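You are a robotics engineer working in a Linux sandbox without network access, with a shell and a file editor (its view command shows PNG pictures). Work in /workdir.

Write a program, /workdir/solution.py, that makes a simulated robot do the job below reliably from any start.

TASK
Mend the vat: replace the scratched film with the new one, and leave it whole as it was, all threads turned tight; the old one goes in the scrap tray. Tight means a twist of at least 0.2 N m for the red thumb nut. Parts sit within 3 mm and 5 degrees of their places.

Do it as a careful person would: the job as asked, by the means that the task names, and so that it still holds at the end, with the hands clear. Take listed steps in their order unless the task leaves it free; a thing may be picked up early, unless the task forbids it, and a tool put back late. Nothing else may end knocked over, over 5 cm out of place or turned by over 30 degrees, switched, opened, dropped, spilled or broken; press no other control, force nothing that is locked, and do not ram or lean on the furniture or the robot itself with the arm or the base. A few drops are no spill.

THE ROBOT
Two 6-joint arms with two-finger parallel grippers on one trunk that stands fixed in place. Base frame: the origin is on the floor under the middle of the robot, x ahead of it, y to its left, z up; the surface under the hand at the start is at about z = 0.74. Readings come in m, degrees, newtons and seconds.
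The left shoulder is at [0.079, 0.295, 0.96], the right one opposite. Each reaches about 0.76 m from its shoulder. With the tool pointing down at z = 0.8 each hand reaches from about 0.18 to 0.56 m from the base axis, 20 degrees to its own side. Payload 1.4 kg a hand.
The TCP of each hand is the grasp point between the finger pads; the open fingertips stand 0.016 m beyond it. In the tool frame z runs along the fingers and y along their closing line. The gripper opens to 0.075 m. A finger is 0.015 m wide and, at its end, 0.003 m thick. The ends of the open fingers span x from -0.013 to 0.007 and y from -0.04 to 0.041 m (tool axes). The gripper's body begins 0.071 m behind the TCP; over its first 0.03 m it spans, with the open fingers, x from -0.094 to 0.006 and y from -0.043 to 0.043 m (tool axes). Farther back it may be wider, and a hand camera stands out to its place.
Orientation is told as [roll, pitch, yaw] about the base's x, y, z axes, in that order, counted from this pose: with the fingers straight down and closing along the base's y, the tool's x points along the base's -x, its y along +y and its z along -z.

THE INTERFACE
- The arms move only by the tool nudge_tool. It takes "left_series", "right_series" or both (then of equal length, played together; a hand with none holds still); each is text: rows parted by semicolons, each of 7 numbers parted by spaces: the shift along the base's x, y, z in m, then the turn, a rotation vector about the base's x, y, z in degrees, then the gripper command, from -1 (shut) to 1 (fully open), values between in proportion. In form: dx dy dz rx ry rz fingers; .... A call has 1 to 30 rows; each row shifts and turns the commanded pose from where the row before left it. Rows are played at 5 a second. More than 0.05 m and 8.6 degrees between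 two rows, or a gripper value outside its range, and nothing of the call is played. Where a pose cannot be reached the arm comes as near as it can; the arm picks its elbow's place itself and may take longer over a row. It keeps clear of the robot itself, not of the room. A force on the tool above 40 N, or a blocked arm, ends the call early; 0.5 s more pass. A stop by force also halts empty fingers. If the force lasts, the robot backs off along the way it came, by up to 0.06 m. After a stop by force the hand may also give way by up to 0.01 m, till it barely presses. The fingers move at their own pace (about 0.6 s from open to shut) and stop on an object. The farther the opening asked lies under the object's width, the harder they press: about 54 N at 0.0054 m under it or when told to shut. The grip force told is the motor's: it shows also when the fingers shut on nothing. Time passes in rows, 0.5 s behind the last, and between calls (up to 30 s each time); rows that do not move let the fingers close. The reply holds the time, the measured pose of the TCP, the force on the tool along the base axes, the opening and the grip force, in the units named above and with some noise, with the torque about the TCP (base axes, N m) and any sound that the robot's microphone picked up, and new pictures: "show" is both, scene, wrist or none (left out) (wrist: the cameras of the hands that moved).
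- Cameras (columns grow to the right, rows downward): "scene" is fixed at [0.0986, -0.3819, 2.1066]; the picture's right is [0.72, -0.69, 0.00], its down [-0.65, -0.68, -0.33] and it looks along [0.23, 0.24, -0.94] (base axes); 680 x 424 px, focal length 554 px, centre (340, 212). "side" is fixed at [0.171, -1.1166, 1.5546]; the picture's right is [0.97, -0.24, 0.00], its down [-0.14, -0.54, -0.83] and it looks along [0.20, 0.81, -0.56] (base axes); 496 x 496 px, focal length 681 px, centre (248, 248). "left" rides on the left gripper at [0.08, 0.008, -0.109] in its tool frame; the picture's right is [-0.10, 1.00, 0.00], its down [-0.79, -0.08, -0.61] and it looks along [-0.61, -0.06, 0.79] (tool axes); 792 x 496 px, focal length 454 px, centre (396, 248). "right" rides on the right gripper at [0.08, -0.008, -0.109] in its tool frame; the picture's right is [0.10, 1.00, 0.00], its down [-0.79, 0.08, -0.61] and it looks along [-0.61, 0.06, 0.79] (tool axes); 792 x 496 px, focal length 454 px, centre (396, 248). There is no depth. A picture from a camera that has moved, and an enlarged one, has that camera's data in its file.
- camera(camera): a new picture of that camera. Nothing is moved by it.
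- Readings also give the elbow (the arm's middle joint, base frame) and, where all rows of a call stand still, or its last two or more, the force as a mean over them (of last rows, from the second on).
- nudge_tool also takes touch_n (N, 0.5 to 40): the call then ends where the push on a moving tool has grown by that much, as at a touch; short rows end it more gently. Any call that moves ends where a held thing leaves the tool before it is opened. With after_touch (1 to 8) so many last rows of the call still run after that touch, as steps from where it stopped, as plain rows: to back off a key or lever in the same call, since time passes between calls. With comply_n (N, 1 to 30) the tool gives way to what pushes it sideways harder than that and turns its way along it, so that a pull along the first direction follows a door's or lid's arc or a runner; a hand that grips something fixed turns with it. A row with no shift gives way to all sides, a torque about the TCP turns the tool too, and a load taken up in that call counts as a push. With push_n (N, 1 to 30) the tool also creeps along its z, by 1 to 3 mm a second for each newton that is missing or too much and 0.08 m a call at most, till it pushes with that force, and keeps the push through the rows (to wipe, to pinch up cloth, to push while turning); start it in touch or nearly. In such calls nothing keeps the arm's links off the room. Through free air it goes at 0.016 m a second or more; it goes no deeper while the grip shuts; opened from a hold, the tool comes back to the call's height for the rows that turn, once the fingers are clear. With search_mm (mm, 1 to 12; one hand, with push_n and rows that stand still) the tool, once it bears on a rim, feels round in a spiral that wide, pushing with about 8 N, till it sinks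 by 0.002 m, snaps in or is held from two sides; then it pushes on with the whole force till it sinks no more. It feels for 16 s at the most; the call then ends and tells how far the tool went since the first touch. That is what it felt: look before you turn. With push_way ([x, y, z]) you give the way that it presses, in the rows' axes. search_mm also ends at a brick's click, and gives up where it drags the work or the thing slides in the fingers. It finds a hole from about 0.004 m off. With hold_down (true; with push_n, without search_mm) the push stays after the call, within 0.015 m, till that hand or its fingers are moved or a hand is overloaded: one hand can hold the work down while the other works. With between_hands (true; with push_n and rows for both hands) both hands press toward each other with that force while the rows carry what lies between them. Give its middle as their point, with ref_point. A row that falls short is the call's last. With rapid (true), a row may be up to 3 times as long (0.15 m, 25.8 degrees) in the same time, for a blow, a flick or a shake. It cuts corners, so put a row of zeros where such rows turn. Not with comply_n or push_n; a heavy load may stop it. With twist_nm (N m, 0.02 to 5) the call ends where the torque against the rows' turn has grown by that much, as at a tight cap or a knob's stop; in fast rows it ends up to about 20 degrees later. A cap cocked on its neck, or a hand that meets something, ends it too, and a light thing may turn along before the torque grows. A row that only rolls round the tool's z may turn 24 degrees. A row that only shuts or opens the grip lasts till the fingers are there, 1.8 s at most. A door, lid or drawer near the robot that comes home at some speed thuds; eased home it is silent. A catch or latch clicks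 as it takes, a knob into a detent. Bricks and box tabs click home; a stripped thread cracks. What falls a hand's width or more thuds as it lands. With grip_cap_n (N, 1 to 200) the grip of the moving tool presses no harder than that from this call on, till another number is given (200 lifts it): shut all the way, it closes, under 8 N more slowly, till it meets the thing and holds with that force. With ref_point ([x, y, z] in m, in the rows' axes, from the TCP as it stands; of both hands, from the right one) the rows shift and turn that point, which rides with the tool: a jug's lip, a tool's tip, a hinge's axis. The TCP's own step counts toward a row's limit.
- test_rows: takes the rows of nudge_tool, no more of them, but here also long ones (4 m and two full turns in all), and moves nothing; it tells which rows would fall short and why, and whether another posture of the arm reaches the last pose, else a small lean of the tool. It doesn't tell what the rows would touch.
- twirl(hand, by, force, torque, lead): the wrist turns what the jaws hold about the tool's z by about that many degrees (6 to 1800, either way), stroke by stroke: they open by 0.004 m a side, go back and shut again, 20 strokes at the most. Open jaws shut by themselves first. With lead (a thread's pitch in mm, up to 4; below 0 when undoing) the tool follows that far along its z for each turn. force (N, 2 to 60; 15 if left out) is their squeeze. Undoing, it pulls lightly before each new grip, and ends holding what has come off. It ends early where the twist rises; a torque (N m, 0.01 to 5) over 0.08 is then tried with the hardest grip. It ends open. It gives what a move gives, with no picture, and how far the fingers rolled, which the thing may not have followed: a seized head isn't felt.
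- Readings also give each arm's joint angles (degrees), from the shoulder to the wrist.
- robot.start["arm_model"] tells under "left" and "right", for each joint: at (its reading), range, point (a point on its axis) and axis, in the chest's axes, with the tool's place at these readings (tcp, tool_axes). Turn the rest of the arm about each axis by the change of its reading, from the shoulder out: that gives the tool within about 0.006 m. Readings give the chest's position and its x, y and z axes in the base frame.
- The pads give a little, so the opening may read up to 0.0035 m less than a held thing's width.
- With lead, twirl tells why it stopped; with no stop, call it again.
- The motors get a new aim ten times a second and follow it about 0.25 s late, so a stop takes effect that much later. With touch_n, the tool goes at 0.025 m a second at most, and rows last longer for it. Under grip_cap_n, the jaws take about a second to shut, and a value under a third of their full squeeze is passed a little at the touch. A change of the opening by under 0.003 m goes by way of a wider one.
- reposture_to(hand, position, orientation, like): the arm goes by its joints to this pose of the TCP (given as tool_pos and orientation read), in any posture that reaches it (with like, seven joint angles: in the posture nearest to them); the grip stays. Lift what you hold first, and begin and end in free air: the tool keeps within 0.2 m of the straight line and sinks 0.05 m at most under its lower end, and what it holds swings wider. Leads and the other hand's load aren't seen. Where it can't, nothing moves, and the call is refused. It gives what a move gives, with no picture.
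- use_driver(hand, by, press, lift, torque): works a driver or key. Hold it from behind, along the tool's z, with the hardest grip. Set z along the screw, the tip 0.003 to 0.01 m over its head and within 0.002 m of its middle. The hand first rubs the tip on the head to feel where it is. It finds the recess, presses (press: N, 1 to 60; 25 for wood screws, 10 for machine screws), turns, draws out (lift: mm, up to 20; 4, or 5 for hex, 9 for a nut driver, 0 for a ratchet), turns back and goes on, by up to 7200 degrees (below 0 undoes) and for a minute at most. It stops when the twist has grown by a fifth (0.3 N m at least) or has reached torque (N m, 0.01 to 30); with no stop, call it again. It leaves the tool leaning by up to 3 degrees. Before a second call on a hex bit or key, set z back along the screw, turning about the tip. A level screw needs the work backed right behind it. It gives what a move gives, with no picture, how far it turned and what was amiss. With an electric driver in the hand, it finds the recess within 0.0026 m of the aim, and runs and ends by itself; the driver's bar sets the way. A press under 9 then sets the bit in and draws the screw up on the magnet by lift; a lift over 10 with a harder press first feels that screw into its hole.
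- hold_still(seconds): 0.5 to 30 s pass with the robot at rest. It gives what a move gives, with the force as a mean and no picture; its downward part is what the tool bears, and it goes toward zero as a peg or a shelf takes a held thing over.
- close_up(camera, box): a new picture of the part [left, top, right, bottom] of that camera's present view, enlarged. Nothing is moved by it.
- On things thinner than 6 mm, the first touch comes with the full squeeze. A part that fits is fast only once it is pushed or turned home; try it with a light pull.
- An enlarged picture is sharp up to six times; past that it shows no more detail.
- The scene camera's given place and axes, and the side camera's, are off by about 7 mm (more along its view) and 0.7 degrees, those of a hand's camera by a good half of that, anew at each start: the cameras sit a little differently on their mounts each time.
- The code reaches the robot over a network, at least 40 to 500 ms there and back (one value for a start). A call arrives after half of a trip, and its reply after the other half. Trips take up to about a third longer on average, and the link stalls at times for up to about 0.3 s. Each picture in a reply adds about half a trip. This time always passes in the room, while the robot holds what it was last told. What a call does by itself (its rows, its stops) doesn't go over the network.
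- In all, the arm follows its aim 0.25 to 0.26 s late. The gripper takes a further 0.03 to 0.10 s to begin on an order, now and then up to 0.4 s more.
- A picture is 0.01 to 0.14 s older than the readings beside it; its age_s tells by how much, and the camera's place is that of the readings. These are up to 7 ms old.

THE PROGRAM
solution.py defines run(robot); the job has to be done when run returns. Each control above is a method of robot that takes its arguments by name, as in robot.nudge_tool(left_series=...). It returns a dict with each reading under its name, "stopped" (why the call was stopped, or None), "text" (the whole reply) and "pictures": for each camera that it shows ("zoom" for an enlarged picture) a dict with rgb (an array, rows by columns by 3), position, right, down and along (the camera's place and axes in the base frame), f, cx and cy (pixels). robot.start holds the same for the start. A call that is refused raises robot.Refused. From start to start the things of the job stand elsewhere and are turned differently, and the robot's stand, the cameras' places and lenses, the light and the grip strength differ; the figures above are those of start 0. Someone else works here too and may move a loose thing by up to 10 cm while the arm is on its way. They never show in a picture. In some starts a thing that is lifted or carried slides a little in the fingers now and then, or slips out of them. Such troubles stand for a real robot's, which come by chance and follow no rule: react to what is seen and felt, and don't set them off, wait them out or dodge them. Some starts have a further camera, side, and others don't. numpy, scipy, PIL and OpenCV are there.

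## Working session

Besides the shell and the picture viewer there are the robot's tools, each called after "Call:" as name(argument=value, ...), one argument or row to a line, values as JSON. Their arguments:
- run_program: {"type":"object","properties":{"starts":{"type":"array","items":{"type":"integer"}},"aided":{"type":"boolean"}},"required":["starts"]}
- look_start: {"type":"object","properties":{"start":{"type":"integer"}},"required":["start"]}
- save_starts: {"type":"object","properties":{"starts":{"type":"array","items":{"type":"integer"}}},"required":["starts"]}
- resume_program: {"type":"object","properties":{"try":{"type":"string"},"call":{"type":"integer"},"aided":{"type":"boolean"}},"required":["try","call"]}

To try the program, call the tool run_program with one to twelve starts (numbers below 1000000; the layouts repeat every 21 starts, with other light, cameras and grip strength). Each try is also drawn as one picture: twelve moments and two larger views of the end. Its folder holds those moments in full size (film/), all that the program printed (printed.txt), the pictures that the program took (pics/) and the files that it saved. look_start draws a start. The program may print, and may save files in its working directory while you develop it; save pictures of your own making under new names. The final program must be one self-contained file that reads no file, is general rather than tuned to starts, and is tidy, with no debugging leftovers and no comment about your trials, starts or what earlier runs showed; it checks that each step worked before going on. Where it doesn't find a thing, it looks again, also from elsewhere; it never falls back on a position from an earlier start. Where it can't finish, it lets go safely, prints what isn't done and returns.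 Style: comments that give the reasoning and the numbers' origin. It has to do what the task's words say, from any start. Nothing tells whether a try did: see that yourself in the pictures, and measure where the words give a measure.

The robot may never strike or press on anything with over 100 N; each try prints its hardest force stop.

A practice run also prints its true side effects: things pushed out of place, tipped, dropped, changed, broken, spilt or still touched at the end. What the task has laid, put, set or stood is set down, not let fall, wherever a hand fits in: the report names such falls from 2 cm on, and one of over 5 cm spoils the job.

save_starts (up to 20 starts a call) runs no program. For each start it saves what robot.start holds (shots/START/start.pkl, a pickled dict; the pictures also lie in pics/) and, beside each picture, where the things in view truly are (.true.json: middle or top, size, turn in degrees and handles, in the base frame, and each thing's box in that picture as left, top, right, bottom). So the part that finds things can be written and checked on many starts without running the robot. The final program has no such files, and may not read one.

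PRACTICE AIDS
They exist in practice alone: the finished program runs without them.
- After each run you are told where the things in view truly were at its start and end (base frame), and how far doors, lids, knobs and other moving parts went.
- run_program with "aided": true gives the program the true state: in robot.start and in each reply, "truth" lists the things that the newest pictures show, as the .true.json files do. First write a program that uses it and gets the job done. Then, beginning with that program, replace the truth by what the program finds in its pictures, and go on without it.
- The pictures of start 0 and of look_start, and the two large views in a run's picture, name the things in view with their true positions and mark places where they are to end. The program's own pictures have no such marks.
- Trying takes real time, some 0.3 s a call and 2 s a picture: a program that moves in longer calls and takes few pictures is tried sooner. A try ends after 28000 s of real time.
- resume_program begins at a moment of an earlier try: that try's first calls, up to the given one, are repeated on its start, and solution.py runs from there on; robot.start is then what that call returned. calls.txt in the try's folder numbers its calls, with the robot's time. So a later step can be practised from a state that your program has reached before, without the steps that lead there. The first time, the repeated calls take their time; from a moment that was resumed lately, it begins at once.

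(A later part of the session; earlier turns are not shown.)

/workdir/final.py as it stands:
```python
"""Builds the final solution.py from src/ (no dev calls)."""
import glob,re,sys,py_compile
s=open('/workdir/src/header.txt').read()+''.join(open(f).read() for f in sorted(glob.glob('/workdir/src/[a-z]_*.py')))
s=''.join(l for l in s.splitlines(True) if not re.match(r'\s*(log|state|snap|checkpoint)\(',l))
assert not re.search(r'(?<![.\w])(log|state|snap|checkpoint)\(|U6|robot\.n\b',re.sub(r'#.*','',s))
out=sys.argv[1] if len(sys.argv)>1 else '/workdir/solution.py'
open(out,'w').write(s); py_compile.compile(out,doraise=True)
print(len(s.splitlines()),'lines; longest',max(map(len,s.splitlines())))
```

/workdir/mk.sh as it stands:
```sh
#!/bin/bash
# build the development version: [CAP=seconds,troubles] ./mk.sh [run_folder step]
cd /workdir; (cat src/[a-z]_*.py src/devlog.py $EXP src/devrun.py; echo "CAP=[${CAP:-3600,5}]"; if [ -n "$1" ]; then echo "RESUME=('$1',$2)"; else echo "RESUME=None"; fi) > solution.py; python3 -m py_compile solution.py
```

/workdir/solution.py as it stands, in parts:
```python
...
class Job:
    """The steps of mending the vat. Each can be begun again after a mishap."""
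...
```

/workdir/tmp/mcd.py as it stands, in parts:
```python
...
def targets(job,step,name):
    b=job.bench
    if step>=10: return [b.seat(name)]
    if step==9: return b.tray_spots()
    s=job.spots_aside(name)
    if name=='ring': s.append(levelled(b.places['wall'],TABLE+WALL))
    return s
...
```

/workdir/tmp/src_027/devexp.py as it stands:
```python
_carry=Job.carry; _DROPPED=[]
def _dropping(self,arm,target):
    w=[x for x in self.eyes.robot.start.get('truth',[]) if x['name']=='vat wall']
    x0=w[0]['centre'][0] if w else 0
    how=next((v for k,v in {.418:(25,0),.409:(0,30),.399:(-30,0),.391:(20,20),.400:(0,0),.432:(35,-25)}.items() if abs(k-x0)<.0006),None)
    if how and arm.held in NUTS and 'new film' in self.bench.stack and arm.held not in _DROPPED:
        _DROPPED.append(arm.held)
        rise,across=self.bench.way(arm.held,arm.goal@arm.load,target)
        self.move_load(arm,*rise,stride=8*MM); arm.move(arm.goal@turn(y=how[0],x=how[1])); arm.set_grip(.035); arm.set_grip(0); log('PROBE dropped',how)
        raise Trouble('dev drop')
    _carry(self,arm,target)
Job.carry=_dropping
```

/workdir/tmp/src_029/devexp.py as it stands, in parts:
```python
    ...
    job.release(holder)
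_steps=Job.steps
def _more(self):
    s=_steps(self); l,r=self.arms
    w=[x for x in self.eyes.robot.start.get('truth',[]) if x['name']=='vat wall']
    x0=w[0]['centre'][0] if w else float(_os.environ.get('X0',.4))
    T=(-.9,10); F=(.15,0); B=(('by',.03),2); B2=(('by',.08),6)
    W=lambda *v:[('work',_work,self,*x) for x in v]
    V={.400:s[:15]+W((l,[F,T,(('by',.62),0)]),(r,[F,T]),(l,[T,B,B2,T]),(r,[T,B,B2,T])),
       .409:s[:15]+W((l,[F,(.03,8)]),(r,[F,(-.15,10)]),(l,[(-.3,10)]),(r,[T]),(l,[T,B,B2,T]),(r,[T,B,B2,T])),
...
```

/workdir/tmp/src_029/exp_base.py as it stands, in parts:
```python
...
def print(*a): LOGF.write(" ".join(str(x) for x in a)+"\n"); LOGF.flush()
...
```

```bash
cd /workdir && cp src/devexp.py tmp/devexp_029.py && python3 - <<'EOF'
s=open('src/devexp.py').read()
s=s[:s.index('_steps=Job.steps')].replace('n<150','n<22')
s+='''_steps=Job.steps
def _more(self):
    s=_steps(self); l,r=self.arms
    B=(('by',.03),2); B2=(('by',.6),12)
    W=lambda *v:[('work',_work,self,*x) for x in v]
    return s[:18]+W((l,[B,(-.9,6)],'nut'),(r,[B,B2],'nut'),(l,[B,B2],'nut'))
Job.steps=_more
'''
open('src/devexp.py','w').write(s)
EOF
EXP=src/devexp.py ./mk.sh && python3 -m py_compile solution.py
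```

```text
(no output)
```

Call:
run_program(
  starts=[129,130,131,132,133,136],
  aided=true,
)

```text
start 129: the program ran to its end; ended at 1689 s after 770 calls; force stops 0; side effects: vat wall is still touched; vat nut is still touched; picture: runs/030_start129/film.png
truly, at the start (base frame, m): vat bottom frame middle [0.531, 0.106, 0.774], turned -74.0 degrees; new film middle [0.341, 0.244, 0.745], turned -86.0 degrees; sealing ring middle [0.531, 0.106, 0.765], turned -74.0 degrees; vat wall middle [0.531, 0.106, 0.784], turned -74.0 degrees; red thumb nut middle [0.502, 0.204, 0.805], turned -74.0 degrees; red thumb nut middle [0.559, 0.008, 0.805], turned -74.0 degrees; scratched film middle [0.531, 0.106, 0.755], turned -74.0 degrees; scrap tray top [0.453, -0.243, 0.744], turned 53.0 degrees; scrap tray middle [0.453, -0.243, 0.752], turned 53.0 degrees
truly, at the end (base frame, m): vat bottom frame middle [0.483, 0.071, 0.774], turned -112.0 degrees; new film middle [0.483, 0.071, 0.755], turned -112.0 degrees; sealing ring middle [0.483, 0.071, 0.765], turned -112.0 degrees; vat wall middle [0.484, 0.071, 0.784], turned -112.0 degrees; red thumb nut middle [0.522, 0.166, 0.805], turned 94.0 degrees; red thumb nut middle [0.445, -0.023, 0.805], turned 53.0 degrees; scratched film middle [0.457, -0.242, 0.749], turned -128.0 degrees; scrap tray top [0.453, -0.243, 0.744], turned 53.0 degrees; scrap tray middle [0.453, -0.243, 0.752], turned 53.0 degrees; vat leaflet middle [0.797, 0.035, 0.873], turned -93.0 degrees; timbered storey middle [0.49, 0.58, 0.763], turned -98.0 degrees; square keep middle [0.58, 0.58, 0.777], turned -84.0 degrees; keep roof middle [0.4, 0.58, 0.765], turned -86.0 degrees
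CRASH

start 130: the program ran to its end; ended at 1613 s after 913 calls; force stops 0; side effects: none; picture: runs/030_start130/film.png
truly, at the start (base frame, m): vat bottom frame middle [0.5, 0.156, 0.774], turned -100.0 degrees; new film middle [0.445, 0.37, 0.745], turned -89.0 degrees; sealing ring middle [0.5, 0.156, 0.765], turned -100.0 degrees; vat wall middle [0.5, 0.156, 0.784], turned -100.0 degrees; red thumb nut middle [0.519, 0.256, 0.805], turned -101.0 degrees; red thumb nut middle [0.482, 0.056, 0.805], turned -100.0 degrees; scratched film middle [0.5, 0.156, 0.755], turned -100.0 degrees; scrap tray top [0.435, -0.262, 0.744], turned -103.0 degrees; scrap tray middle [0.435, -0.262, 0.752], turned -103.0 degrees; yellow flag middle [0.365, 0.628, 0.765], turned -90.0 degrees; keep roof middle [0.45, 0.63, 0.765], turned -86.0 degrees; gate wall middle [0.365, 0.755, 0.766], turned -92.0 degrees; plain wall middle [0.435, 0.755, 0.766], turned -87.0 degrees; timbered storey middle [0.54, 0.63, 0.763], turned -98.0 degrees; plain wall middle [0.505, 0.755, 0.766], turned -94.0 degrees; vat leaflet middle [0.743, 0.015, 0.873], turned -82.0 degrees
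truly, at the end (base frame, m): vat bottom frame middle [0.425, 0.063, 0.774], turned -98.0 degrees; new film middle [0.426, 0.064, 0.755], turned -98.0 degrees; sealing ring middle [0.425, 0.064, 0.765], turned -97.0 degrees; vat wall middle [0.425, 0.063, 0.784], turned -97.0 degrees; red thumb nut middle [0.438, 0.164, 0.805], turned -62.0 degrees; red thumb nut middle [0.411, -0.038, 0.805], turned -37.0 degrees; scratched film middle [0.443, -0.264, 0.749], turned -103.0 degrees; scrap tray top [0.435, -0.262, 0.744], turned -103.0 degrees; scrap tray middle [0.435, -0.262, 0.752], turned -103.0 degrees; vat leaflet middle [0.743, 0.015, 0.873], turned -82.0 degrees
The vat is mended.

start 131: the program ran to its end; ended at 1826 s after 1031 calls; force stops 0; side effects: vat nut is still touched; vat nut is still touched; picture: runs/030_start131/film.png
truly, at the start (base frame, m): vat bottom frame middle [0.537, 0.239, 0.774], turned -67.0 degrees; new film middle [0.254, 0.313, 0.745], turned -41.0 degrees; sealing ring middle [0.537, 0.239, 0.765], turned -67.0 degrees; vat wall middle [0.537, 0.239, 0.784], turned -67.0 degrees; red thumb nut middle [0.498, 0.333, 0.805], turned -67.0 degrees; red thumb nut middle [0.576, 0.145, 0.805], turned -67.0 degrees; scratched film middle [0.537, 0.239, 0.755], turned -67.0 degrees; scrap tray top [0.67, -0.113, 0.744], turned -23.0 degrees; keep roof middle [0.05, 0.516, 0.765], turned -41.0 degrees; timbered storey middle [0.113, 0.58, 0.763], turned -53.0 degrees
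truly, at the end (base frame, m): vat bottom frame middle [0.453, 0.073, 0.774], turned -83.0 degrees; new film middle [0.453, 0.073, 0.755], turned -83.0 degrees; sealing ring middle [0.453, 0.073, 0.765], turned -83.0 degrees; vat wall middle [0.453, 0.073, 0.784], turned -83.0 degrees; red thumb nut middle [0.44, 0.174, 0.805], turned 172.0 degrees; red thumb nut middle [0.465, -0.028, 0.805], turned -171.0 degrees; scratched film middle [0.665, -0.108, 0.749], turned 158.0 degrees; scrap tray top [0.67, -0.113, 0.744], turned -23.0 degrees; scrap tray middle [0.67, -0.113, 0.752], turned -23.0 degrees; vat leaflet middle [0.765, 0.371, 0.873], turned -43.0 degrees
Could not work this time: stopped in row 4 (right hand): the held thing left the tool; the commanded pose is now the measured one.
Could not work this time: stopped in row 3 (right hand): the held thing left the tool; the commanded pose is now the measured one.
Could not work this time: stopped in row 3 (right hand): the held thing left the tool; the commanded pose is now the measured one.
CRASH

start 132: the program ran to its end; ended at 1704 s after 904 calls; force stops 0; side effects: vat wall is still touched; vat nut is still touched; vat nut is still touched; picture: runs/030_start132/film.png
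truly, at the start (base frame, m): vat bottom frame middle [0.368, 0.101, 0.78], turned -111.0 degrees; new film middle [0.345, 0.266, 0.745], turned -104.0 degrees; sealing ring middle [0.368, 0.101, 0.771], turned -111.0 degrees; vat wall middle [0.369, 0.1, 0.79], turned -111.0 degrees; red thumb nut middle [0.406, 0.194, 0.816], turned -111.0 degrees; red thumb nut middle [0.332, 0.004, 0.807], turned -111.0 degrees; scratched film middle [0.367, 0.102, 0.761], turned -111.0 degrees; scrap tray top [0.43, -0.218, 0.744], turned 89.0 degrees; scrap tray middle [0.43, -0.218, 0.752], turned 89.0 degrees; keep roof middle [0.35, 0.53, 0.765], turned -86.0 degrees; yellow flag middle [0.265, 0.528, 0.765], turned -90.0 degrees; timbered storey middle [0.44, 0.53, 0.763], turned -98.0 degrees; square keep middle [0.53, 0.53, 0.777], turned -84.0 degrees
truly, at the end (base frame, m): vat bottom frame middle [0.469, 0.07, 0.774], turned -97.0 degrees; new film middle [0.47, 0.07, 0.755], turned -97.0 degrees; sealing ring middle [0.469, 0.069, 0.765], turned -97.0 degrees; vat wall middle [0.47, 0.07, 0.784], turned -97.0 degrees; red thumb nut middle [0.482, 0.171, 0.805], turned 119.0 degrees; red thumb nut middle [0.456, -0.032, 0.805], turned 153.0 degrees; scratched film middle [0.429, -0.219, 0.749], turned -91.0 degrees; scrap tray top [0.43, -0.218, 0.744], turned 89.0 degrees; scrap tray middle [0.43, -0.218, 0.752], turned 89.0 degrees; vat leaflet middle [0.734, -0.092, 0.873], turned -84.0 degrees; square keep middle [0.53, 0.53, 0.777], turned -84.0 degrees; timbered storey middle [0.44, 0.53, 0.763], turned -98.0 degrees; keep roof middle [0.35, 0.53, 0.765], turned -86.0 degrees; yellow flag middle [0.265, 0.528, 0.765], turned -90.0 degrees
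Could not work this time: stopped in row 4 (right hand): the held thing left the tool; the commanded pose is now the measured one.
CRASH

start 133: the program ran to its end; ended at 1818 s after 1086 calls; force stops 0; side effects: vat nut is still touched; picture: runs/030_start133/film.png
truly, at the start (base frame, m): vat bottom frame middle [0.565, 0.173, 0.774], turned -87.0 degrees; new film middle [0.459, 0.381, 0.745], turned -80.0 degrees; sealing ring middle [0.565, 0.173, 0.765], turned -87.0 degrees; vat wall middle [0.565, 0.173, 0.784], turned -87.0 degrees; red thumb nut middle [0.56, 0.275, 0.805], turned -87.0 degrees; red thumb nut middle [0.57, 0.071, 0.805], turned -87.0 degrees; scratched film middle [0.565, 0.173, 0.755], turned -87.0 degrees; scrap tray top [0.486, -0.252, 0.744], turned -97.0 degrees; yellow flag middle [0.315, 0.678, 0.765], turned -90.0 degrees; keep roof middle [0.4, 0.68, 0.765], turned -86.0 degrees; scrap tray middle [0.486, -0.252, 0.752], turned -97.0 degrees; gate wall middle [0.315, 0.805, 0.766], turned -92.0 degrees; timbered storey middle [0.49, 0.68, 0.763], turned -98.0 degrees; plain wall middle [0.385, 0.805, 0.766], turned -87.0 degrees; plain wall middle [0.455, 0.805, 0.766], turned -94.0 degrees; square keep middle [0.58, 0.68, 0.777], turned -84.0 degrees
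truly, at the end (base frame, m): vat bottom frame middle [0.395, 0.067, 0.774], turned -84.0 degrees; new film middle [0.395, 0.067, 0.755], turned -84.0 degrees; sealing ring middle [0.395, 0.067, 0.765], turned -84.0 degrees; vat wall middle [0.395, 0.066, 0.784], turned -84.0 degrees; red thumb nut middle [0.384, 0.169, 0.805], turned 153.0 degrees; red thumb nut middle [0.406, -0.034, 0.805], turned 100.0 degrees; scratched film middle [0.489, -0.251, 0.749], turned -97.0 degrees; scrap tray top [0.486, -0.252, 0.744], turned -97.0 degrees; scrap tray middle [0.486, -0.252, 0.752], turned -97.0 degrees; vat leaflet middle [0.808, 0.21, 0.873], turned -92.0 degrees
Could not put on the wall this time: something is in the way of the left hand.
Could not work this time: stopped in row 4 (right hand): the held thing left the tool; the commanded pose is now the measured one.
Could not work this time: stopped in row 4 (left hand): the held thing left the tool; the commanded pose is now the measured one.
Could not work this time: stopped in row 4 (left hand): the held thing left the tool; the commanded pose is now the measured one.
Could not work this time: stopped in row 4 (left hand): the held thing left the tool; the commanded pose is now the measured one.
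CRASH

start 136: the program ran to its end; ended at 1652 s after 853 calls; force stops 0; side effects: none; picture: runs/030_start136/film.png
truly, at the start (base frame, m): vat bottom frame middle [0.511, 0.112, 0.774], turned -41.0 degrees; new film middle [0.264, 0.236, 0.745], turned -43.0 degrees; sealing ring middle [0.511, 0.112, 0.765], turned -41.0 degrees; vat wall middle [0.511, 0.112, 0.784], turned -41.0 degrees; red thumb nut middle [0.434, 0.179, 0.805], turned -41.0 degrees; red thumb nut middle [0.587, 0.045, 0.805], turned -41.0 degrees; scratched film middle [0.511, 0.112, 0.755], turned -41.0 degrees; scrap tray top [0.723, -0.136, 0.744], turned -58.0 degrees; vat leaflet middle [0.588, 0.376, 0.873], turned -32.0 degrees
truly, at the end (base frame, m): vat bottom frame middle [0.443, 0.018, 0.774], turned -90.0 degrees; new film middle [0.443, 0.017, 0.755], turned -90.0 degrees; sealing ring middle [0.443, 0.018, 0.765], turned -90.0 degrees; vat wall middle [0.443, 0.018, 0.784], turned -90.0 degrees; red thumb nut middle [0.442, 0.12, 0.805], turned -164.0 degrees; red thumb nut middle [0.443, -0.084, 0.805], turned 175.0 degrees; scratched film middle [0.724, -0.14, 0.749], turned -59.0 degrees; scrap tray top [0.723, -0.136, 0.744], turned -58.0 degrees; vat leaflet middle [0.588, 0.376, 0.873], turned -32.0 degrees; scrap tray middle [0.723, -0.136, 0.752], turned -58.0 degrees
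Could not work this time: stopped in row 3 (right hand): the held thing left the tool; the commanded pose is now the measured one.
CRASH
```

```bash
cd /workdir && for s in 129 130 131 132 133 136; do echo "== $s"; grep -E "TROUBLE|PROBE" runs/030_start$s/out.txt | cut -c1-330 | head -9; tail -7 runs/030_start$s/out.txt | cut -c1-160 | grep -E "File|Error"; done
```

```text
== 129
Traceback (most recent call last): File "solution.py", line 2155, in run job=Job(Logged(robot)); job.run() ~~~~~~~^^ File "solution.py", line 1543, in run if no
== 130
PROBE l 0.03 | 0:-22 0:-57 0:-61 0:-66 0:-60 1:-62 1:-48 1:-46 1:-51 1:-26 2:-35 2:-29 2:-47 2:-55 3:-61 3:-79 3:-80 4:-86 4:-86 5:-87 5:-85 6:-76 [0.77, 0.798] [0.798, 0.813]
PROBE l -0.9 5:3 6:55^ 5:44 5:39 5:76 [0.77, 0.798] [0.798, 0.813]
PROBE r 0.03 | -1:-15 -1:-48 -1:-75 0:-72 0:-78 1:-81 1:-68 1:-77 2:-72 2:-61 2:-60 2:-43 3:-48 3:-48 3:-49 3:-51 3:-67 4:-73 4:-86 10:-16 [0.77, 0.798] [0.797, 0.812]
PROBE r 0.63 22:-10 35:-6 47:-11 59:-7 71:-11 84:-7 96:-5 108:-7 120:-17 132:-12 144:-12 156:-9 168:-7 172:-5 | 184:-3 196:-5 208:-3 220:-5 226:-6 [0.77, 0.798] [0.798, 0.813]
PROBE l 0.04 | 4:-18 5:-41 5:-68 6:-77 6:-75 6:-71 7:-62 7:-69 8:-67 8:-59 8:-66 9:-63 9:-51 9:-45 10:-45 9:-53 9:-49 9:-77 10:-79 11:-78 11:-83 11:-95 [0.77, 0.798] [0.798, 0.813]
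PROBE l 0.63 12:-58 12:-54 13:-85 13:-61 14:-68 14:-72 17:-17 30:-22 45:-14 59:-15 69:-43 83:-10 93:-5 | 101:-64 113:-46 126:-21 139:-19 151:-16 164:-6 177:-8 190:-4 202:-7 [0.77, 0.798] [0.798, 0.813]
== 131
PROBE l 0.03 | 1:-30 0:-37 1:-62 1:-63 1:-64 1:-64 2:-50 2:-61 2:-52 3:-50 3:-29 3:-33 3:-40 3:-38 4:-45 4:-56 4:-58 5:-86 5:-89 6:-97 5:-87 6:-78 [0.77, 0.798] [0.798, 0.813]
PROBE l -0.9 7:-6 7:41^ 7:41^ 6:65 [0.77, 0.798] [0.798, 0.813]
PROBE r 0.03 | 0:-21 0:-37 0:-23 0:-32 0:-21 0:-31 0:-36 1:-56 1:-51 1:-66 1:-70 2:-62 2:-93 2:-84 3:-68 3:-74 3:-70 4:-44 4:-59 4:-56 4:-58 5:-41 [0.77, 0.798] [0.798, 0.813]
TROUBLE work stopped in row 4 (right hand): the held thing left the tool; the commanded pose is now the measured one
PROBE r 0.06 | 9:-23 9:-47 10:-66 9:-65 10:-63 10:-68 11:-70 11:-62 11:-57 11:-58 12:-50 12:-46 12:-49 12:-38 12:-39 12:-43 13:-35 13:-58 13:-65 14:-90 14:-94 14:-78 [0.77, 0.798] [0.798, 0.813]
TROUBLE work stopped in row 3 (right hand): the held thing left the tool; the commanded pose is now the measured one
PROBE r 0.07 | 16:-26 16:-44 16:-49 16:-61 16:-70 17:-72 17:-79 17:-74 18:-59 18:-77 19:-63 19:-53 19:-64 20:-63 20:-56 20:-44 20:-24 20:-35 20:-35 21:-43 21:-59 21:-71 [0.77, 0.798] [0.798, 0.813]
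TROUBLE work stopped in row 3 (right hand): the held thing left the tool; the commanded pose is now the measured one
PROBE r 0.1 | 27:-23 26:-40 27:-49 27:-25 27:-39 27:-41 27:-28 27:-21 27:-40 28:-43 28:-57 29:-67 29:-78 29:-78 30:-90 30:-83 31:-69 31:-67 31:-65 32:-66 32:-41 32:-60 [0.77, 0.798] [0.798, 0.813]
Traceback (most recent call last): File "solution.py", line 2155, in run job=Job(Logged(robot)); job.run() ~~~~~~~^^ File "solution.py", line 1543, in run if no
== 132
PROBE l 0.03 | 1:-11 2:-11 4:-19 6:-17 8:-15 10:-19 [0.77, 0.798] [0.797, 0.812]
PROBE l -0.9 9:20 4:33 | 4:54 4:57 [0.77, 0.798] [0.798, 0.813]
PROBE r 0.03 | 0:-27 1:-51 1:-59 2:-67 1:-56 1:-54 2:-66 2:-78 2:-55 3:-60 3:-48 3:-27 3:-44 3:-44 4:-58 4:-71 4:-79 4:-78 5:-66 5:-93 6:-90 6:-79 [0.77, 0.798] [0.798, 0.813]
TROUBLE work stopped in row 4 (right hand): the held thing left the tool; the commanded pose is now the measured one
PROBE r 0.06 | 12:-6 14:-12 16:-8 18:-12 19:-17 22:-10 [0.77, 0.798] [0.797, 0.812]
Traceback (most recent call last): File "solution.py", line 2155, in run job=Job(Logged(robot)); job.run() ~~~~~~~^^ File "solution.py", line 1543, in run if no
== 133
TROUBLE put on the wall something is in the way of the left hand
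PROBE l 0.03 | 1:-19 1:-23 1:-36 1:-32 1:-52 1:-49 2:-61 2:-69 2:-73 3:-80 3:-75 3:-63 3:-67 4:-71 4:-65 4:-66 5:-60 5:-54 5:-39 5:-43 5:-39 5:-33 [0.77, 0.798] [0.798, 0.813]
PROBE l -0.9 6:34 5:78 [0.77, 0.798] [0.798, 0.813]
PROBE r 0.03 | 0:-19 0:-47 1:-67 0:-56 1:-77 1:-81 2:-82 2:-78 2:-69 3:-63 3:-56 3:-58 3:-53 3:-44 4:-39 4:-47 4:-62 4:-69 4:-73 5:-80 5:-84 6:-75 [0.77, 0.798] [0.798, 0.813]
TROUBLE work stopped in row 4 (right hand): the held thing left the tool; the commanded pose is now the measured one
PROBE r 0.05 | 6:-27 7:-40 7:-60 6:-56 7:-71 8:-80 8:-85 8:-64 8:-81 8:-79 9:-70 9:-67 9:-64 10:-59 10:-55 10:-36 10:-33 10:-39 11:-46 11:-50 11:-58 11:-66 [0.77, 0.798] [0.798, 0.813]
PROBE r 0.63 12:-74 12:-37 13:-81 13:-61 12:-49 13:-73 13:-37 14:-63 14:-64 14:-44 15:-77 15:-61 16:-79 | 15:-16 15:-75 16:-47 16:-55 17:-60 17:-40 17:-58 17:-65 18:-49 [0.77, 0.798] [0.798, 0.813]
PROBE l 0.04 | 6:-22 6:-41 6:-54 7:-52 7:-52 7:-27 7:-43 7:-41 8:-42 8:-29 7:-54 8:-71 8:-82 8:-87 9:-91 9:-85 9:-77 10:-72 10:-70 10:-65 11:-61 11:-57 [0.77, 0.798] [0.798, 0.813]
TROUBLE work stopped in row 4 (left hand): the held thing left the tool; the commanded pose is now the measured one
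Traceback (most recent call last): File "solution.py", line 2155, in run job=Job(Logged(robot)); job.run() ~~~~~~~^^ File "solution.py", line 1543, in run if no
== 136
PROBE l 0.03 | 0:-21 0:-45 0:-59 1:-60 1:-74 2:-77 2:-83 3:-79 2:-68 2:-70 3:-61 3:-70 4:-62 4:-41 4:-61 4:-43 5:-41 5:-38 5:-47 5:-54 6:-59 6:-73 [0.77, 0.798] [0.798, 0.813]
PROBE l -0.9 6:9 6:49 7:77 [0.77, 0.798] [0.798, 0.813]
PROBE r 0.03 | 0:-18 0:-40 0:-26 1:-35 1:-29 1:-30 1:-37 1:-39 0:-42 1:-47 1:-63 2:-75 2:-82 2:-91 3:-78 3:-75 3:-73 4:-79 4:-65 4:-68 5:-62 5:-53 [0.77, 0.798] [0.798, 0.813]
TROUBLE work stopped in row 3 (right hand): the held thing left the tool; the commanded pose is now the measured one
Traceback (most recent call last): File "solution.py", line 2155, in run job=Job(Logged(robot)); job.run() ~~~~~~~^^ File "solution.py", line 1543, in run if no
```

```bash
cd /workdir && cat src/devlog.py | head -54; awk '/STEP 15/,/STEP 18/' runs/030_start130/out.txt | grep -E "STEP|undone|tighten|nut height" | cut -c1-260 | head -90
```

```text
import pickle as _pk, time as _time, os as _os
np.set_printoptions(precision=2,suppress=True,linewidth=200)
_LOGF=open("out.txt","w"); _QUIET=[False]
_NT=[0]; CAP=[1e9,99]
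def log(*a):
    _NT[0]+=a[0]=='TROUBLE'
    if not _QUIET[0]: _LOGF.write(" ".join(" ".join(str(x) for x in a).split())+"\n"); _LOGF.flush()
U6=np.repeat([1000,1/DEG],3)
def _pack(r):
    return {**r,'pictures':{k:{**p,'rgb':cv2.imencode('.png',np.asarray(p['rgb'],'uint8'))[1]} for k,p in r.get('pictures',{}).items()}}
def _unpack(r):
    return {**r,'pictures':{k:{**p,'rgb':cv2.imdecode(p['rgb'],1)} for k,p in r.get('pictures',{}).items()}}
def readlog(d):
    f=open(d+'/log.pkl','rb'); st=_pk.load(f); L=[]
    while True:
        try: L.append(_pk.load(f))
        except Exception: return st,L
class Logged:
    """Logs every call; with replay=(folder, n) answers the first n calls from an earlier log."""
    def __init__(s,robot,replay=None):
        s._r=robot; s.start=robot.start; s.Refused=robot.Refused; s.n=0; s.f=open('log.pkl','wb'); s.t=0; s.old=[]
        if replay:
            st,L=readlog('/workdir/runs/'+replay[0]); s.start=_unpack(st); s.old=L[:replay[1]]; _QUIET[0]=True
        s.last=s.start; _pk.dump(_pack(s.start),s.f)
    def __getattr__(s,name):
        if name.startswith('_'): raise AttributeError(name)
        def call(**k):
            t0=_time.time()
            if t0-_T0>CAP[0] or _NT[0]>=CAP[1]: raise RuntimeError('dev cap')
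            if s.n<len(s.old):
                assert s.old[s.n][1]==name,(s.n,name); r=_unpack(s.old[s.n][3])
            else: _QUIET[0]=False; r=getattr(s._r,name)(**k)
            r['real']=_time.time()-t0; s.n+=1; s.last={**s.last,**r}; s.t=r.get('t',s.t)
            _pk.dump((s.n,name,k,_pack(r)),s.f); s.f.flush()
            x=[a+':'+str(v) for a,v in r.items() if not a.startswith(('left_','right_','chest','left joints','right joints')) and a not in ('text','t','truth','pictures','real') and v]
            if x: log('   !!',s.n,name,x)
            return r
        return call
def state(L,tag=''):
    r=L.robot.last
    log(' ',L.robot.n,L.robot.t,L.side[0],tag,'miss',np.round(difference(L.place,L.goal)*U6,1),'F',r[L.side+'_wrist_force'],'tz',L.twist,'o',L.opening)
def snap(pic,scene,group,place,n,name):
    _os.makedirs('snap',exist_ok=True)
    im=np.ascontiguousarray((255*(pic.colour[...,::-1]/255.)**.7).astype('uint8'))
    _,uv,_,lk,_=expected_edges(pic,moved(scene,group,place),group)
    for u,l in zip(uv,lk): cv2.circle(im,tuple(np.round(u*8).astype(int)),8,(0,255,0) if l[0]!=l[1] else (255,255,0),-1,cv2.LINE_AA,3)
    f='snap/%04d_%s'%(n,name.replace(' ','_')); cv2.imwrite(f+'.jpg',im)
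    key={id(v):k for k,v in SHAPES.items()}
    _pk.dump((pic.place,[(key.get(id(s)) or vars(s),p) for s,p in scene],group,place),open(f+'.pkl','wb'))
_ARMKEYS=('errors','measured','angles','opening','grip','aim','wanted','trim','held','load','mount','mount_merit')
def checkpoint(job,number,title):
    r=job.eyes.robot; log('== STEP',number,title,'call',r.n,'t',r.t,'real',round(_time.time()-_T0))
    _pk.dump(dict(n=r.n,number=number,arms=[{k:getattr(a,k) for k in _ARMKEYS} for a in job.arms],bench={k:v for k,v in vars(job.bench).items() if k!='arms'},job={k:v for k,v in vars(job).items() if k not in('arms','bench','eyes')}),open('ck%02d.pkl'%number,'wb'))
_T0=_time.time()
== STEP 15 run the left nut down call 489 t 897.8 real 1411
508 930.3 l undone 4.89 miss [-0.1 0.7 -1.3 -0.1 0.2 0.1] F [-0.1, -0.4, 0.0] tz 0.03 o 0.0255
511 938.5 l undone 4.33 miss [ 0.5 1.5 -1.5 0.2 0.3 0.2] F [-1.2, 1.0, -0.8] tz 0.05 o 0.0262
515 947.6 l undone 3.78 miss [-0.3 -0.4 -0.5 0.2 0.2 0.4] F [-1.4, 0.7, -0.3] tz -0.02 o 0.0258
518 955.8 l undone 3.22 miss [ 0.5 0.9 -0.3 0.2 -0. 0.2] F [4.8, -0.7, 1.0] tz 0.06 o 0.0258
521 963.8 l undone 2.67 miss [ 0. 1.3 -1.7 0.4 0.1 0. ] F [-0.6, -0.2, 0.6] tz -0.02 o 0.0262
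525 972.8 l undone 2.11 miss [ 0.2 0.7 -0.8 0.4 0.1 -0.1] F [-0.2, 0.2, 0.7] tz -0.02 o 0.0258
528 980.9 l undone 1.56 miss [ 0.6 1.5 -0.1 0.5 -0.2 0. ] F [2.5, -0.8, -0.3] tz 0.02 o 0.0258
531 989.0 l undone 1.00 miss [-0.5 1.9 -1.2 0.3 -0.1 0.2] F [-0.5, 0.7, -0.1] tz 0.02 o 0.0262
535 998.0 l undone 0.44 miss [-0.1 1.2 -0.4 0.3 -0. 0.3] F [0.5, -0.3, -0.4] tz 0.02 o 0.0258
538 1006.5 l undone -0.11 miss [ 0.5 1.9 -1.1 0.1 0.2 0.6] F [-2.9, -0.4, 0.1] tz 0.05 o 0.0258
541 1017.1 l undone -0.67 miss [ 1.1 0.8 -1. 0. -0.2 1.2] F [2.3, -1.1, -0.2] tz 0.07 o 0.0255
544 1023.2 l tighten miss [-0.9 0.7 0.1 0.3 -0.1 1. ] F [0.7, -0.4, 2.3] tz 0.09 o 0.0258
545 1024.5 l tighten miss [-1.1 -0.2 0.3 0.3 -0.1 0.9] F [0.6, -0.3, 0.4] tz 0.03 o 0.0258
546 1025.7 l tighten miss [-0.9 0.2 0.2 0.2 0.1 2.2] F [-0.7, -1.1, 0.1] tz 0.38 o 0.0258
547 1027.0 l tighten miss [-0.5 0.2 0.1 0.1 -0.1 2.9] F [0.0, -0.8, 0.4] tz 0.35 o 0.0255
548 1028.2 l tighten miss [-0.6 0.8 0.2 0.1 0. 2.7] F [-1.0, 0.6, 0.1] tz 0.3 o 0.0255
549 1029.4 l tighten miss [-1.4 0. 0.1 0. 0.1 2.3] F [-1.4, 0.8, 0.3] tz 0.29 o 0.0252
550 1030.7 l tighten miss [-1.4 0.1 0.1 -0. 0.2 2.9] F [0.4, 0.2, -0.2] tz 0.44 o 0.0252
551 1031.9 l tighten miss [-1.5 0.4 0.2 -0.1 0.3 3.2] F [0.4, -1.3, 0.8] tz 0.44 o 0.0252
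552 1033.2 l tighten miss [-1.5 0.3 0.2 -0. 0.3 4. ] F [-0.6, -1.4, 0.7] tz 0.58 o 0.0252
nut height 0.25259077682915354
== STEP 16 screw the right nut tight call 564 t 1056.4 real 1739
587 1097.5 r undone 4.89 miss [-1.2 1.7 -1.9 0.2 0.2 0.4] F [0.0, 1.0, 0.1] tz 0.05 o 0.0258
590 1105.5 r undone 4.33 miss [-1.8 1.9 -0.5 0.1 0.2 0.4] F [0.7, 0.9, 0.5] tz 0.01 o 0.0262
594 1114.2 r undone 3.78 miss [-2. 2.2 -0.4 0.2 0.5 0.3] F [0.7, 1.7, 0.5] tz 0.02 o 0.0258
597 1122.2 r undone 3.22 miss [-1.7 1.9 0.2 0.2 0.7 0.7] F [-0.6, 0.1, 0.2] tz 0.04 o 0.0258
600 1130.3 r undone 2.67 miss [-2.3 1.5 -1.7 0.2 0.6 0.4] F [0.5, 1.3, 1.3] tz 0.05 o 0.0262
604 1139.3 r undone 2.11 miss [-2.6 2.5 0.3 0.6 0.7 0.5] F [0.2, 0.6, 0.3] tz 0.02 o 0.0255
607 1147.3 r undone 1.56 miss [-2.4 2.5 -0.4 0.2 0.4 0.5] F [1.1, 1.9, 0.5] tz 0.0 o 0.0262
610 1155.4 r undone 1.00 miss [-2.1 1.7 1. 0.2 0.2 0.5] F [1.8, 1.4, 1.7] tz 0.0 o 0.0262
614 1164.5 r undone 0.44 miss [-2.4 2.6 -0.3 0.7 0.7 0. ] F [0.6, 1.1, -0.1] tz 0.01 o 0.0255
617 1173.2 r undone -0.11 miss [-2.6 1.9 -0.4 0.1 0.7 0.8] F [-0.4, 0.8, -0.2] tz 0.03 o 0.0262
620 1180.8 r undone -0.11 miss [0. 0. 0. 0. 0. 0.] F [-3.6, -2.0, -0.3] tz 0.02 o 0.0255
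623 1186.9 r tighten miss [-0.2 0.1 1. 0.2 0.1 1.6] F [-0.1, -0.4, 0.5] tz 0.11 o 0.0258
624 1188.2 r tighten miss [-0.3 -0.1 1.1 0.3 -0. 1.5] F [1.7, 0.6, 0.6] tz 0.09 o 0.0258
625 1189.4 r tighten miss [-0.4 0. 1.1 0.4 -0.1 1.6] F [0.3, -0.7, 1.3] tz 0.14 o 0.0258
626 1190.6 r tighten miss [-0.2 -0.8 1. 0.3 -0.1 1.7] F [-1.7, -1.1, 0.4] tz 0.13 o 0.0258
627 1191.9 r tighten miss [-0. -1. 0.8 0.2 0. 1.6] F [-3.7, -2.5, 0.3] tz 0.04 o 0.0258
628 1193.1 r tighten miss [-0.3 -0.7 1. 0.2 0.1 1.5] F [-1.6, -1.9, 1.1] tz 0.1 o 0.0258
629 1194.4 r tighten miss [-0.4 -0.2 1.1 0.1 0. 1.7] F [-0.7, -0.7, -0.5] tz 0.13 o 0.0258
630 1195.6 r tighten miss [-0.3 -0.5 1.1 0.2 -0. 1.9] F [0.2, -0.4, 1.1] tz 0.16 o 0.0258
631 1197.1 r tighten miss [-0. -0.8 1.5 0.1 -0. 1.8] F [1.7, 1.0, 0.4] tz 0.07 o 0.0258
632 1198.3 r tighten miss [-0.3 -0.6 1. -0. -0. 1.6] F [-1.9, -1.4, 0.4] tz 0.15 o 0.0258
633 1199.5 r tighten miss [-0.6 -0.2 1. -0.1 0.2 1.8] F [-0.5, -1.2, 0.7] tz 0.13 o 0.0258
634 1200.8 r tighten miss [-0.5 -0.5 1.2 -0.1 0.1 1.9] F [0.7, 0.2, -0.7] tz 0.14 o 0.0258
635 1202.1 r tighten miss [-1. -0.1 1.1 -0.1 0.1 2. ] F [1.3, 0.3, 2.2] tz 0.07 o 0.0258
636 1203.4 r tighten miss [-0.2 -0.9 1. -0.2 0.1 2. ] F [-0.4, 0.8, 0.9] tz 0.14 o 0.0258
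637 1204.6 r tighten miss [-0.4 -0.6 1. -0.2 0.1 2. ] F [0.4, -1.6, -0.3] tz 0.14 o 0.0258
641 1211.6 r undone -0.11 miss [0. 0. 0. 0. 0. 0.] F [-0.8, -0.3, 0.0] tz -0.06 o 0.0258
644 1217.7 r tighten miss [-1.4 0.2 1.1 -0.1 -0. 2.3] F [-0.5, -0.9, 0.0] tz 0.13 o 0.0252
645 1219.0 r tighten miss [-1.3 -0.1 1.1 -0.2 -0.1 2.4] F [1.4, -0.3, 0.5] tz 0.14 o 0.0252
646 1220.2 r tighten miss [-1.3 -0.3 0.9 -0.3 0. 2.5] F [0.9, -0.6, 0.3] tz 0.13 o 0.0252
647 1221.5 r tighten miss [-1.4 -0.5 1.1 -0.3 0.1 2.6] F [0.7, -0.9, -1.3] tz 0.19 o 0.0252
648 1222.7 r tighten miss [-1.4 -1. 1.1 -0.3 -0. 2.5] F [1.1, -0.7, 0.1] tz 0.13 o 0.0252
649 1224.0 r tighten miss [-1.7 -0.4 0.7 -0.4 0.1 2.8] F [-3.1, -2.6, 0.4] tz 0.2 o 0.0252
650 1225.2 r tighten miss [-1.4 -1.1 1. -0.3 0. 2.5] F [-2.3, -1.1, -0.1] tz 0.13 o 0.0252
651 1226.4 r tighten miss [-1.6 -0.8 0.8 -0.5 0.2 2.6] F [-0.1, -1.3, 0.5] tz 0.17 o 0.0252
652 1227.7 r tighten miss [-2.1 -0.4 1. -0.5 0.2 2.4] F [0.8, -0.9, 0.0] tz 0.17 o 0.0252
653 1228.9 r tighten miss [-2.1 -0.4 1. -0.4 0.3 2.8] F [-1.0, -0.6, 1.4] tz 0.17 o 0.0252
654 1230.1 r tighten miss [-2. -0.7 1.2 -0.5 0.2 2.7] F [1.3, -0.3, 0.7] tz 0.17 o 0.0252
655 1231.4 r tighten miss [-2.3 -0.7 0.9 -0.6 0.2 3.9] F [-0.6, -0.3, 0.7] tz 0.47 o 0.0252
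656 1232.6 r tighten miss [-2. -0.6 0.9 -0.6 0.2 4.5] F [0.1, -0.6, 0.5] tz 0.53 o 0.0252
nut height -0.04313883134976493
== STEP 17 screw the left nut tight call 662 t 1240.7 real 2436
683 1279.8 l undone 0.65 miss [0. 0. 0. 0. 0. 0.] F [2.5, -0.5, -0.5] tz -0.09 o 0.0258
686 1285.9 l tighten miss [-0.4 -0.5 -0.6 0.2 -0. 1.8] F [-0.1, -1.1, -0.3] tz 0.13 o 0.0258
687 1287.1 l tighten miss [-0.6 -1.2 -0.5 0.3 -0.1 1.7] F [-0.4, -1.1, 0.5] tz 0.08 o 0.0258
688 1288.4 l tighten miss [-0.6 -1.2 -0.6 0.2 0.1 1.7] F [0.4, -1.8, 0.0] tz 0.12 o 0.0258
689 1289.6 l tighten miss [-0.6 -0.7 -0.8 0.1 -0.2 2. ] F [0.1, -1.2, 0.3] tz 0.12 o 0.0258
690 1290.9 l tighten miss [-0.7 -1.3 -0.7 0.1 -0.2 1.9] F [0.5, -1.0, 0.5] tz 0.06 o 0.0258
691 1292.1 l tighten miss [-0.5 -0.9 -0.7 0.1 -0.2 1.9] F [-0.6, 0.4, -0.5] tz 0.13 o 0.0258
692 1293.4 l tighten miss [-0.5 -0.6 -0.6 0. -0.1 2. ] F [-0.2, -1.0, -0.2] tz 0.17 o 0.0258
693 1294.6 l tighten miss [-0.4 -0.3 -0.6 -0. -0.1 2.1] F [-0.6, -1.3, 0.2] tz 0.14 o 0.0258
694 1295.8 l tighten miss [-0.4 -0.7 -0.8 0.1 -0.1 2.2] F [-0.6, 1.0, -0.2] tz 0.1 o 0.0258
695 1297.1 l tighten miss [-0.6 -1. -0.7 -0. -0.1 2.1] F [-1.0, 0.5, 0.4] tz 0.15 o 0.0258
696 1298.3 l tighten miss [-0.4 -0.7 -0.8 0. -0.1 2. ] F [-0.6, -0.3, 0.0] tz 0.12 o 0.0258
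697 1299.6 l tighten miss [-0.3 -0.9 -0.7 -0.1 -0.1 2.1] F [0.2, -0.9, 0.3] tz 0.08 o 0.0258
698 1300.9 l tighten miss [ 0.5 0.6 -0.4 0. -0.1 2.3] F [1.5, -1.4, -0.3] tz 0.1 o 0.0258
699 1302.4 l tighten miss [ 0.4 -1. -0.6 0.1 -0. 2.2] F [1.3, -0.2, -0.4] tz 0.08 o 0.0258
700 1303.6 l tighten miss [ 0.6 -0.7 -0.8 0. 0. 2.3] F [-0.8, -0.5, -0.1] tz 0.19 o 0.0258
703 1310.0 l undone 0.65 miss [0. 0. 0. 0. 0. 0.] F [0.7, -0.5, 1.0] tz -0.1 o 0.0255
706 1316.1 l tighten miss [-1.2 -0.4 -0. -0.2 0.2 2.3] F [-2.7, 0.3, 0.2] tz 0.15 o 0.0255
707 1317.3 l tighten miss [-1.3 -0.5 -0.1 -0.1 0.1 2.3] F [-0.2, 0.2, -0.3] tz 0.11 o 0.0255
708 1318.6 l tighten miss [-0.9 0.1 0. -0.3 0.2 2.5] F [-0.4, -0.9, 0.0] tz 0.12 o 0.0255
709 1319.8 l tighten miss [-0.8 0.5 -0.1 -0.2 0.2 2.3] F [-0.8, -1.1, 0.2] tz 0.18 o 0.0255
710 1321.1 l tighten miss [-0.9 0.1 -0.1 -0.1 0.2 2.6] F [0.3, -0.2, 0.4] tz 0.18 o 0.0255
711 1322.3 l tighten miss [-0.8 0.3 0. -0.1 0.2 2.6] F [2.0, -0.9, 0.9] tz 0.22 o 0.0255
712 1323.5 l tighten miss [-0.9 0.2 -0.2 -0.1 0.3 2.5] F [0.8, -0.5, 0.5] tz 0.19 o 0.0255
713 1324.8 l tighten miss [-0.8 -0.1 0. -0.1 0.2 4.5] F [2.5, -2.1, 1.1] tz 0.58 o 0.0255
```

```bash
cd /workdir; for s in 129 131 132 133 136; do echo "== $s"; grep Traceback runs/030_start$s/out.txt | rev | cut -c1-170 | rev; grep -E "STEP (17|18)" runs/030_start$s/out.txt; done; grep -h "nut height" runs/030_start*/out.txt | awk '{printf "%.1f ",$3}'; echo; grep -B14 -A12 "TROUBLE put on the wall" runs/030_start133/out.txt | cut -c1-200 | head -40
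```

```text
== 129
== STEP 17 screw the left nut tight call 698 t 1547.1 real 3169
== 131
== STEP 17 screw the left nut tight call 645 t 1238.0 real 2241
== STEP 18 work call 715 t 1344.5 real 2560
== 132
== STEP 17 screw the left nut tight call 680 t 1338.0 real 2670
== STEP 18 work call 763 t 1472.3 real 3120
== 133
== STEP 17 screw the left nut tight call 685 t 1229.9 real 2253
== STEP 18 work call 745 t 1323.4 real 2559
== 136
== STEP 17 screw the left nut tight call 682 t 1372.6 real 2851
== STEP 18 work call 745 t 1482.9 real 3247
0.4 0.5 0.3 -0.0 0.2 0.5 -0.2 0.5 0.7 -0.6 1.0 0.2 0.8 0.1 0.2 0.6 0.4 
see 411 wall 0.69 272 [-0.38 -1.31 -0.12 0.01 0. -0.15]
!! 412 nudge_tool ['stops so far:1']
!! 413 nudge_tool ['stops so far:1']
!! 414 nudge_tool ['stops so far:1']
!! 415 nudge_tool ['stops so far:1']
!! 416 nudge_tool ['stops so far:1']
!! 417 nudge_tool ['stops so far:1']
!! 418 nudge_tool ['stops so far:1']
!! 419 nudge_tool ['stops so far:1']
!! 420 nudge_tool ['stops so far:1']
!! 421 nudge_tool ['stops so far:1']
!! 422 nudge_tool ['stops so far:1']
!! 423 nudge_tool ['stops so far:1']
settle 9 [-1.05 0.08 0.43 0.21 0.32 0.13] trim [ 0.15 -0.15 0.02 0.16 0. 0.02]
TROUBLE put on the wall something is in the way of the left hand
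!! 425 nudge_tool ['stops so far:1']
!! 426 nudge_tool ['stops so far:1']
!! 427 reposture_to ['stops so far:1']
dz 6
confirm 428 base 0.8 667 [418.33 58.22 740. ] -99.2 0.3
dz 4
confirm 429 wall 0.89 482 [600.7 150.77 740. ] -99.8 0.1
dz 1
confirm 430 left nut 0.71 187 [375.09 223.34 740. ] -13.3 0.2
dz 1
confirm 431 right nut 0.58 191 [ 348.71 -103.79 740. ] 34.1 0.2
!! 434 nudge_tool ['stops so far:1']bash: rev: command not found
bash: rev: command not found
bash: rev: command not found
bash: rev: command not found
bash: rev: command not found
bash: rev: command not found
bash: rev: command not found
bash: rev: command not found
bash: rev: command not found
bash: rev: command not found
```

```bash
cd /workdir && for s in 129 131 132 133 136; do echo "== $s"; grep Traceback runs/030_start$s/out.txt | tail -c 130; done; grep STEP runs/030_start129/out.txt | cut -c1-100; awk '/STEP 15/,0' runs/030_start129/out.txt | grep -E "STEP|undone|tighten|nut height" | awk '{ if ($4=="tighten") {for(i=1;i<=NF;i++) if($i=="tz") printf "%s ", $(i+1)} else if ($4=="undone") printf "| u%s ", $5; else printf "\n%s\n",$0}' | head -30; grep -h "settle" runs/030_start*/out.txt runs/028_start*/out.txt | awk '{print $2}' | sort -n | uniq -c
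```

```text
== 129
69, in call if t0-_T0>CAP[0] or _NT[0]>=CAP[1]: raise RuntimeError('dev cap') ^^^^^^^^^^^^^^^^^^^^^^^^^^^^^ RuntimeError: dev cap
== 131
69, in call if t0-_T0>CAP[0] or _NT[0]>=CAP[1]: raise RuntimeError('dev cap') ^^^^^^^^^^^^^^^^^^^^^^^^^^^^^ RuntimeError: dev cap
== 132
69, in call if t0-_T0>CAP[0] or _NT[0]>=CAP[1]: raise RuntimeError('dev cap') ^^^^^^^^^^^^^^^^^^^^^^^^^^^^^ RuntimeError: dev cap
== 133
69, in call if t0-_T0>CAP[0] or _NT[0]>=CAP[1]: raise RuntimeError('dev cap') ^^^^^^^^^^^^^^^^^^^^^^^^^^^^^ RuntimeError: dev cap
== 136
69, in call if t0-_T0>CAP[0] or _NT[0]>=CAP[1]: raise RuntimeError('dev cap') ^^^^^^^^^^^^^^^^^^^^^^^^^^^^^ RuntimeError: dev cap
== STEP 0 find the things call 0 t 0 real 0
== STEP 1 bring the vat in reach of both hands call 38 t 72.0 real 89
== STEP 2 measure the left arm call 60 t 117.5 real 171
== STEP 3 measure the right arm call 89 t 175.5 real 234
== STEP 4 find room for the wall call 114 t 226.4 real 297
== STEP 5 take off the left nut call 115 t 226.4 real 300
== STEP 6 take off the right nut call 192 t 412.5 real 734
== STEP 7 take off the wall call 268 t 593.1 real 1145
== STEP 8 take off the sealing ring call 292 t 648.0 real 1185
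== STEP 9 put the old film in the tray call 316 t 705.8 real 1226
== STEP 10 put on the new film call 346 t 770.9 real 1272
== STEP 11 put on the sealing ring call 386 t 850.1 real 1353
== STEP 12 put on the wall call 421 t 920.7 real 1409
== STEP 13 start the left nut call 449 t 979.9 real 1473
== STEP 14 start the right nut call 480 t 1041.4 real 1530
== STEP 15 run the left nut down call 512 t 1111.0 real 1592
== STEP 16 screw the right nut tight call 610 t 1339.2 real 2373
== STEP 17 screw the left nut tight call 698 t 1547.1 real 3169

== STEP 15 run the left nut down call 512 t 1111.0 real 1592
| u4.89 | u4.33 | u3.78 | u3.22 | u2.67 | u2.11 | u1.56 | u1.00 | u0.44 | u-0.11 | u-0.11 0.08 0.05 0.13 0.11 0.11 0.03 0.07 0.04 0.09 0.11 0.04 0.04 0.04 0.1 0.13 | u-0.11 0.11 0.11 0.37 0.5 0.47 0.38 0.37 0.31 0.45 0.57 
nut height 0.3845506807677035

== STEP 16 screw the right nut tight call 610 t 1339.2 real 2373
| u4.89 | u4.33 | u3.78 | u3.22 | u2.67 | u2.11 | u1.56 | u1.00 | u0.44 | u-0.11 | u-0.11 0.17 0.08 0.13 0.14 0.11 0.11 0.11 0.14 0.15 0.17 0.16 0.17 0.15 0.06 0.17 | u-0.11 0.14 0.54 
nut height 0.5308558133774177

== STEP 17 screw the left nut tight call 698 t 1547.1 real 3169
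| u0.65 0.11 0.06 0.07 0.15 0.04 0.11 0.11 0.11 0.13 0.04 0.07 0.12 0.06 0.13 0.15 | u0.65 0.06 0.03 0.15 0.12 0.18 0.16 0.14 0.12 0.2 0.2 0.2 0.14 0.13 0.16 0.1 | u0.65 0.15 0.18 0.18 0.35 0.59     105 0
    147 1
    108 2
     67 3
     45 4
     21 5
     13 6
     10 7
      2 8
      6 9
```

```bash
cd /workdir && cp -r src tmp/src_030 && python3 final.py && python3 - <<'EOF'
import ast,re,collections
src=open('solution.py').read(); t=ast.parse(src)
words=collections.Counter(re.findall(r'\w+',re.sub(r'#.*','',src)))
for n in ast.walk(t):
    if isinstance(n,(ast.FunctionDef,ast.ClassDef)) and words[n.name]<2: print('unused def',n.name)
    if isinstance(n,ast.FunctionDef):
        st={x.id for x in ast.walk(n) if isinstance(x,ast.Name) and isinstance(x.ctx,ast.Store)}|{a.arg for a in n.args.args}
        ld={x.id for x in ast.walk(n) if isinstance(x,ast.Name) and isinstance(x.ctx,ast.Load)}
        u=st-ld-{'_','self'}
        if u: print(n.name,u)
for n in t.body:
    if isinstance(n,ast.Assign):
        for x in ast.walk(n.targets[0]):
            if isinstance(x,ast.Name) and words[x.id]<2: print('unused const',x.id)
import builtins
defined={x.id for x in ast.walk(t) if isinstance(x,ast.Name) and isinstance(x.ctx,ast.Store)}|{n.name for n in ast.walk(t) if isinstance(n,(ast.FunctionDef,ast.ClassDef))}|{a.arg for a in ast.walk(t) if isinstance(a,ast.arg)}|set(dir(builtins))
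print('undefined',{x.id for x in ast.walk(t) if isinstance(x,ast.Name)}-defined)
EOF
grep -nEi "truth|open\(|pickle|trial|start [0-9]|\brun [0-9]|print\(" solution.py | head -20; md5sum solution.py
```

```text
2020 lines; longest 129
undefined {'np', 'trouble', 'collections', 'Rotation', 'contextlib', 'functools', 'cv2', 'itertools'}
974:def footprint(name):
983:    points = apply(place, footprint(name))
1123:        own = footprint(name)
1155:        return any(sample(self.clutter, cells(apply(place, footprint(name)))).any() for place in places)
1536:                print("Not done:", "; ".join(title for title, *_ in steps[number:]))
1538:        print("The vat is mended.")
1550:                print(f"Could not {title} this time: {trouble}.")
1831:        return tilt_of(inside) < 3 and (abs(apply(inside, footprint("old film"))[:, :2]) < TRAY_HALF).all()
a06902d097aaa24534ec6afe19eb21d9  solution.py
```

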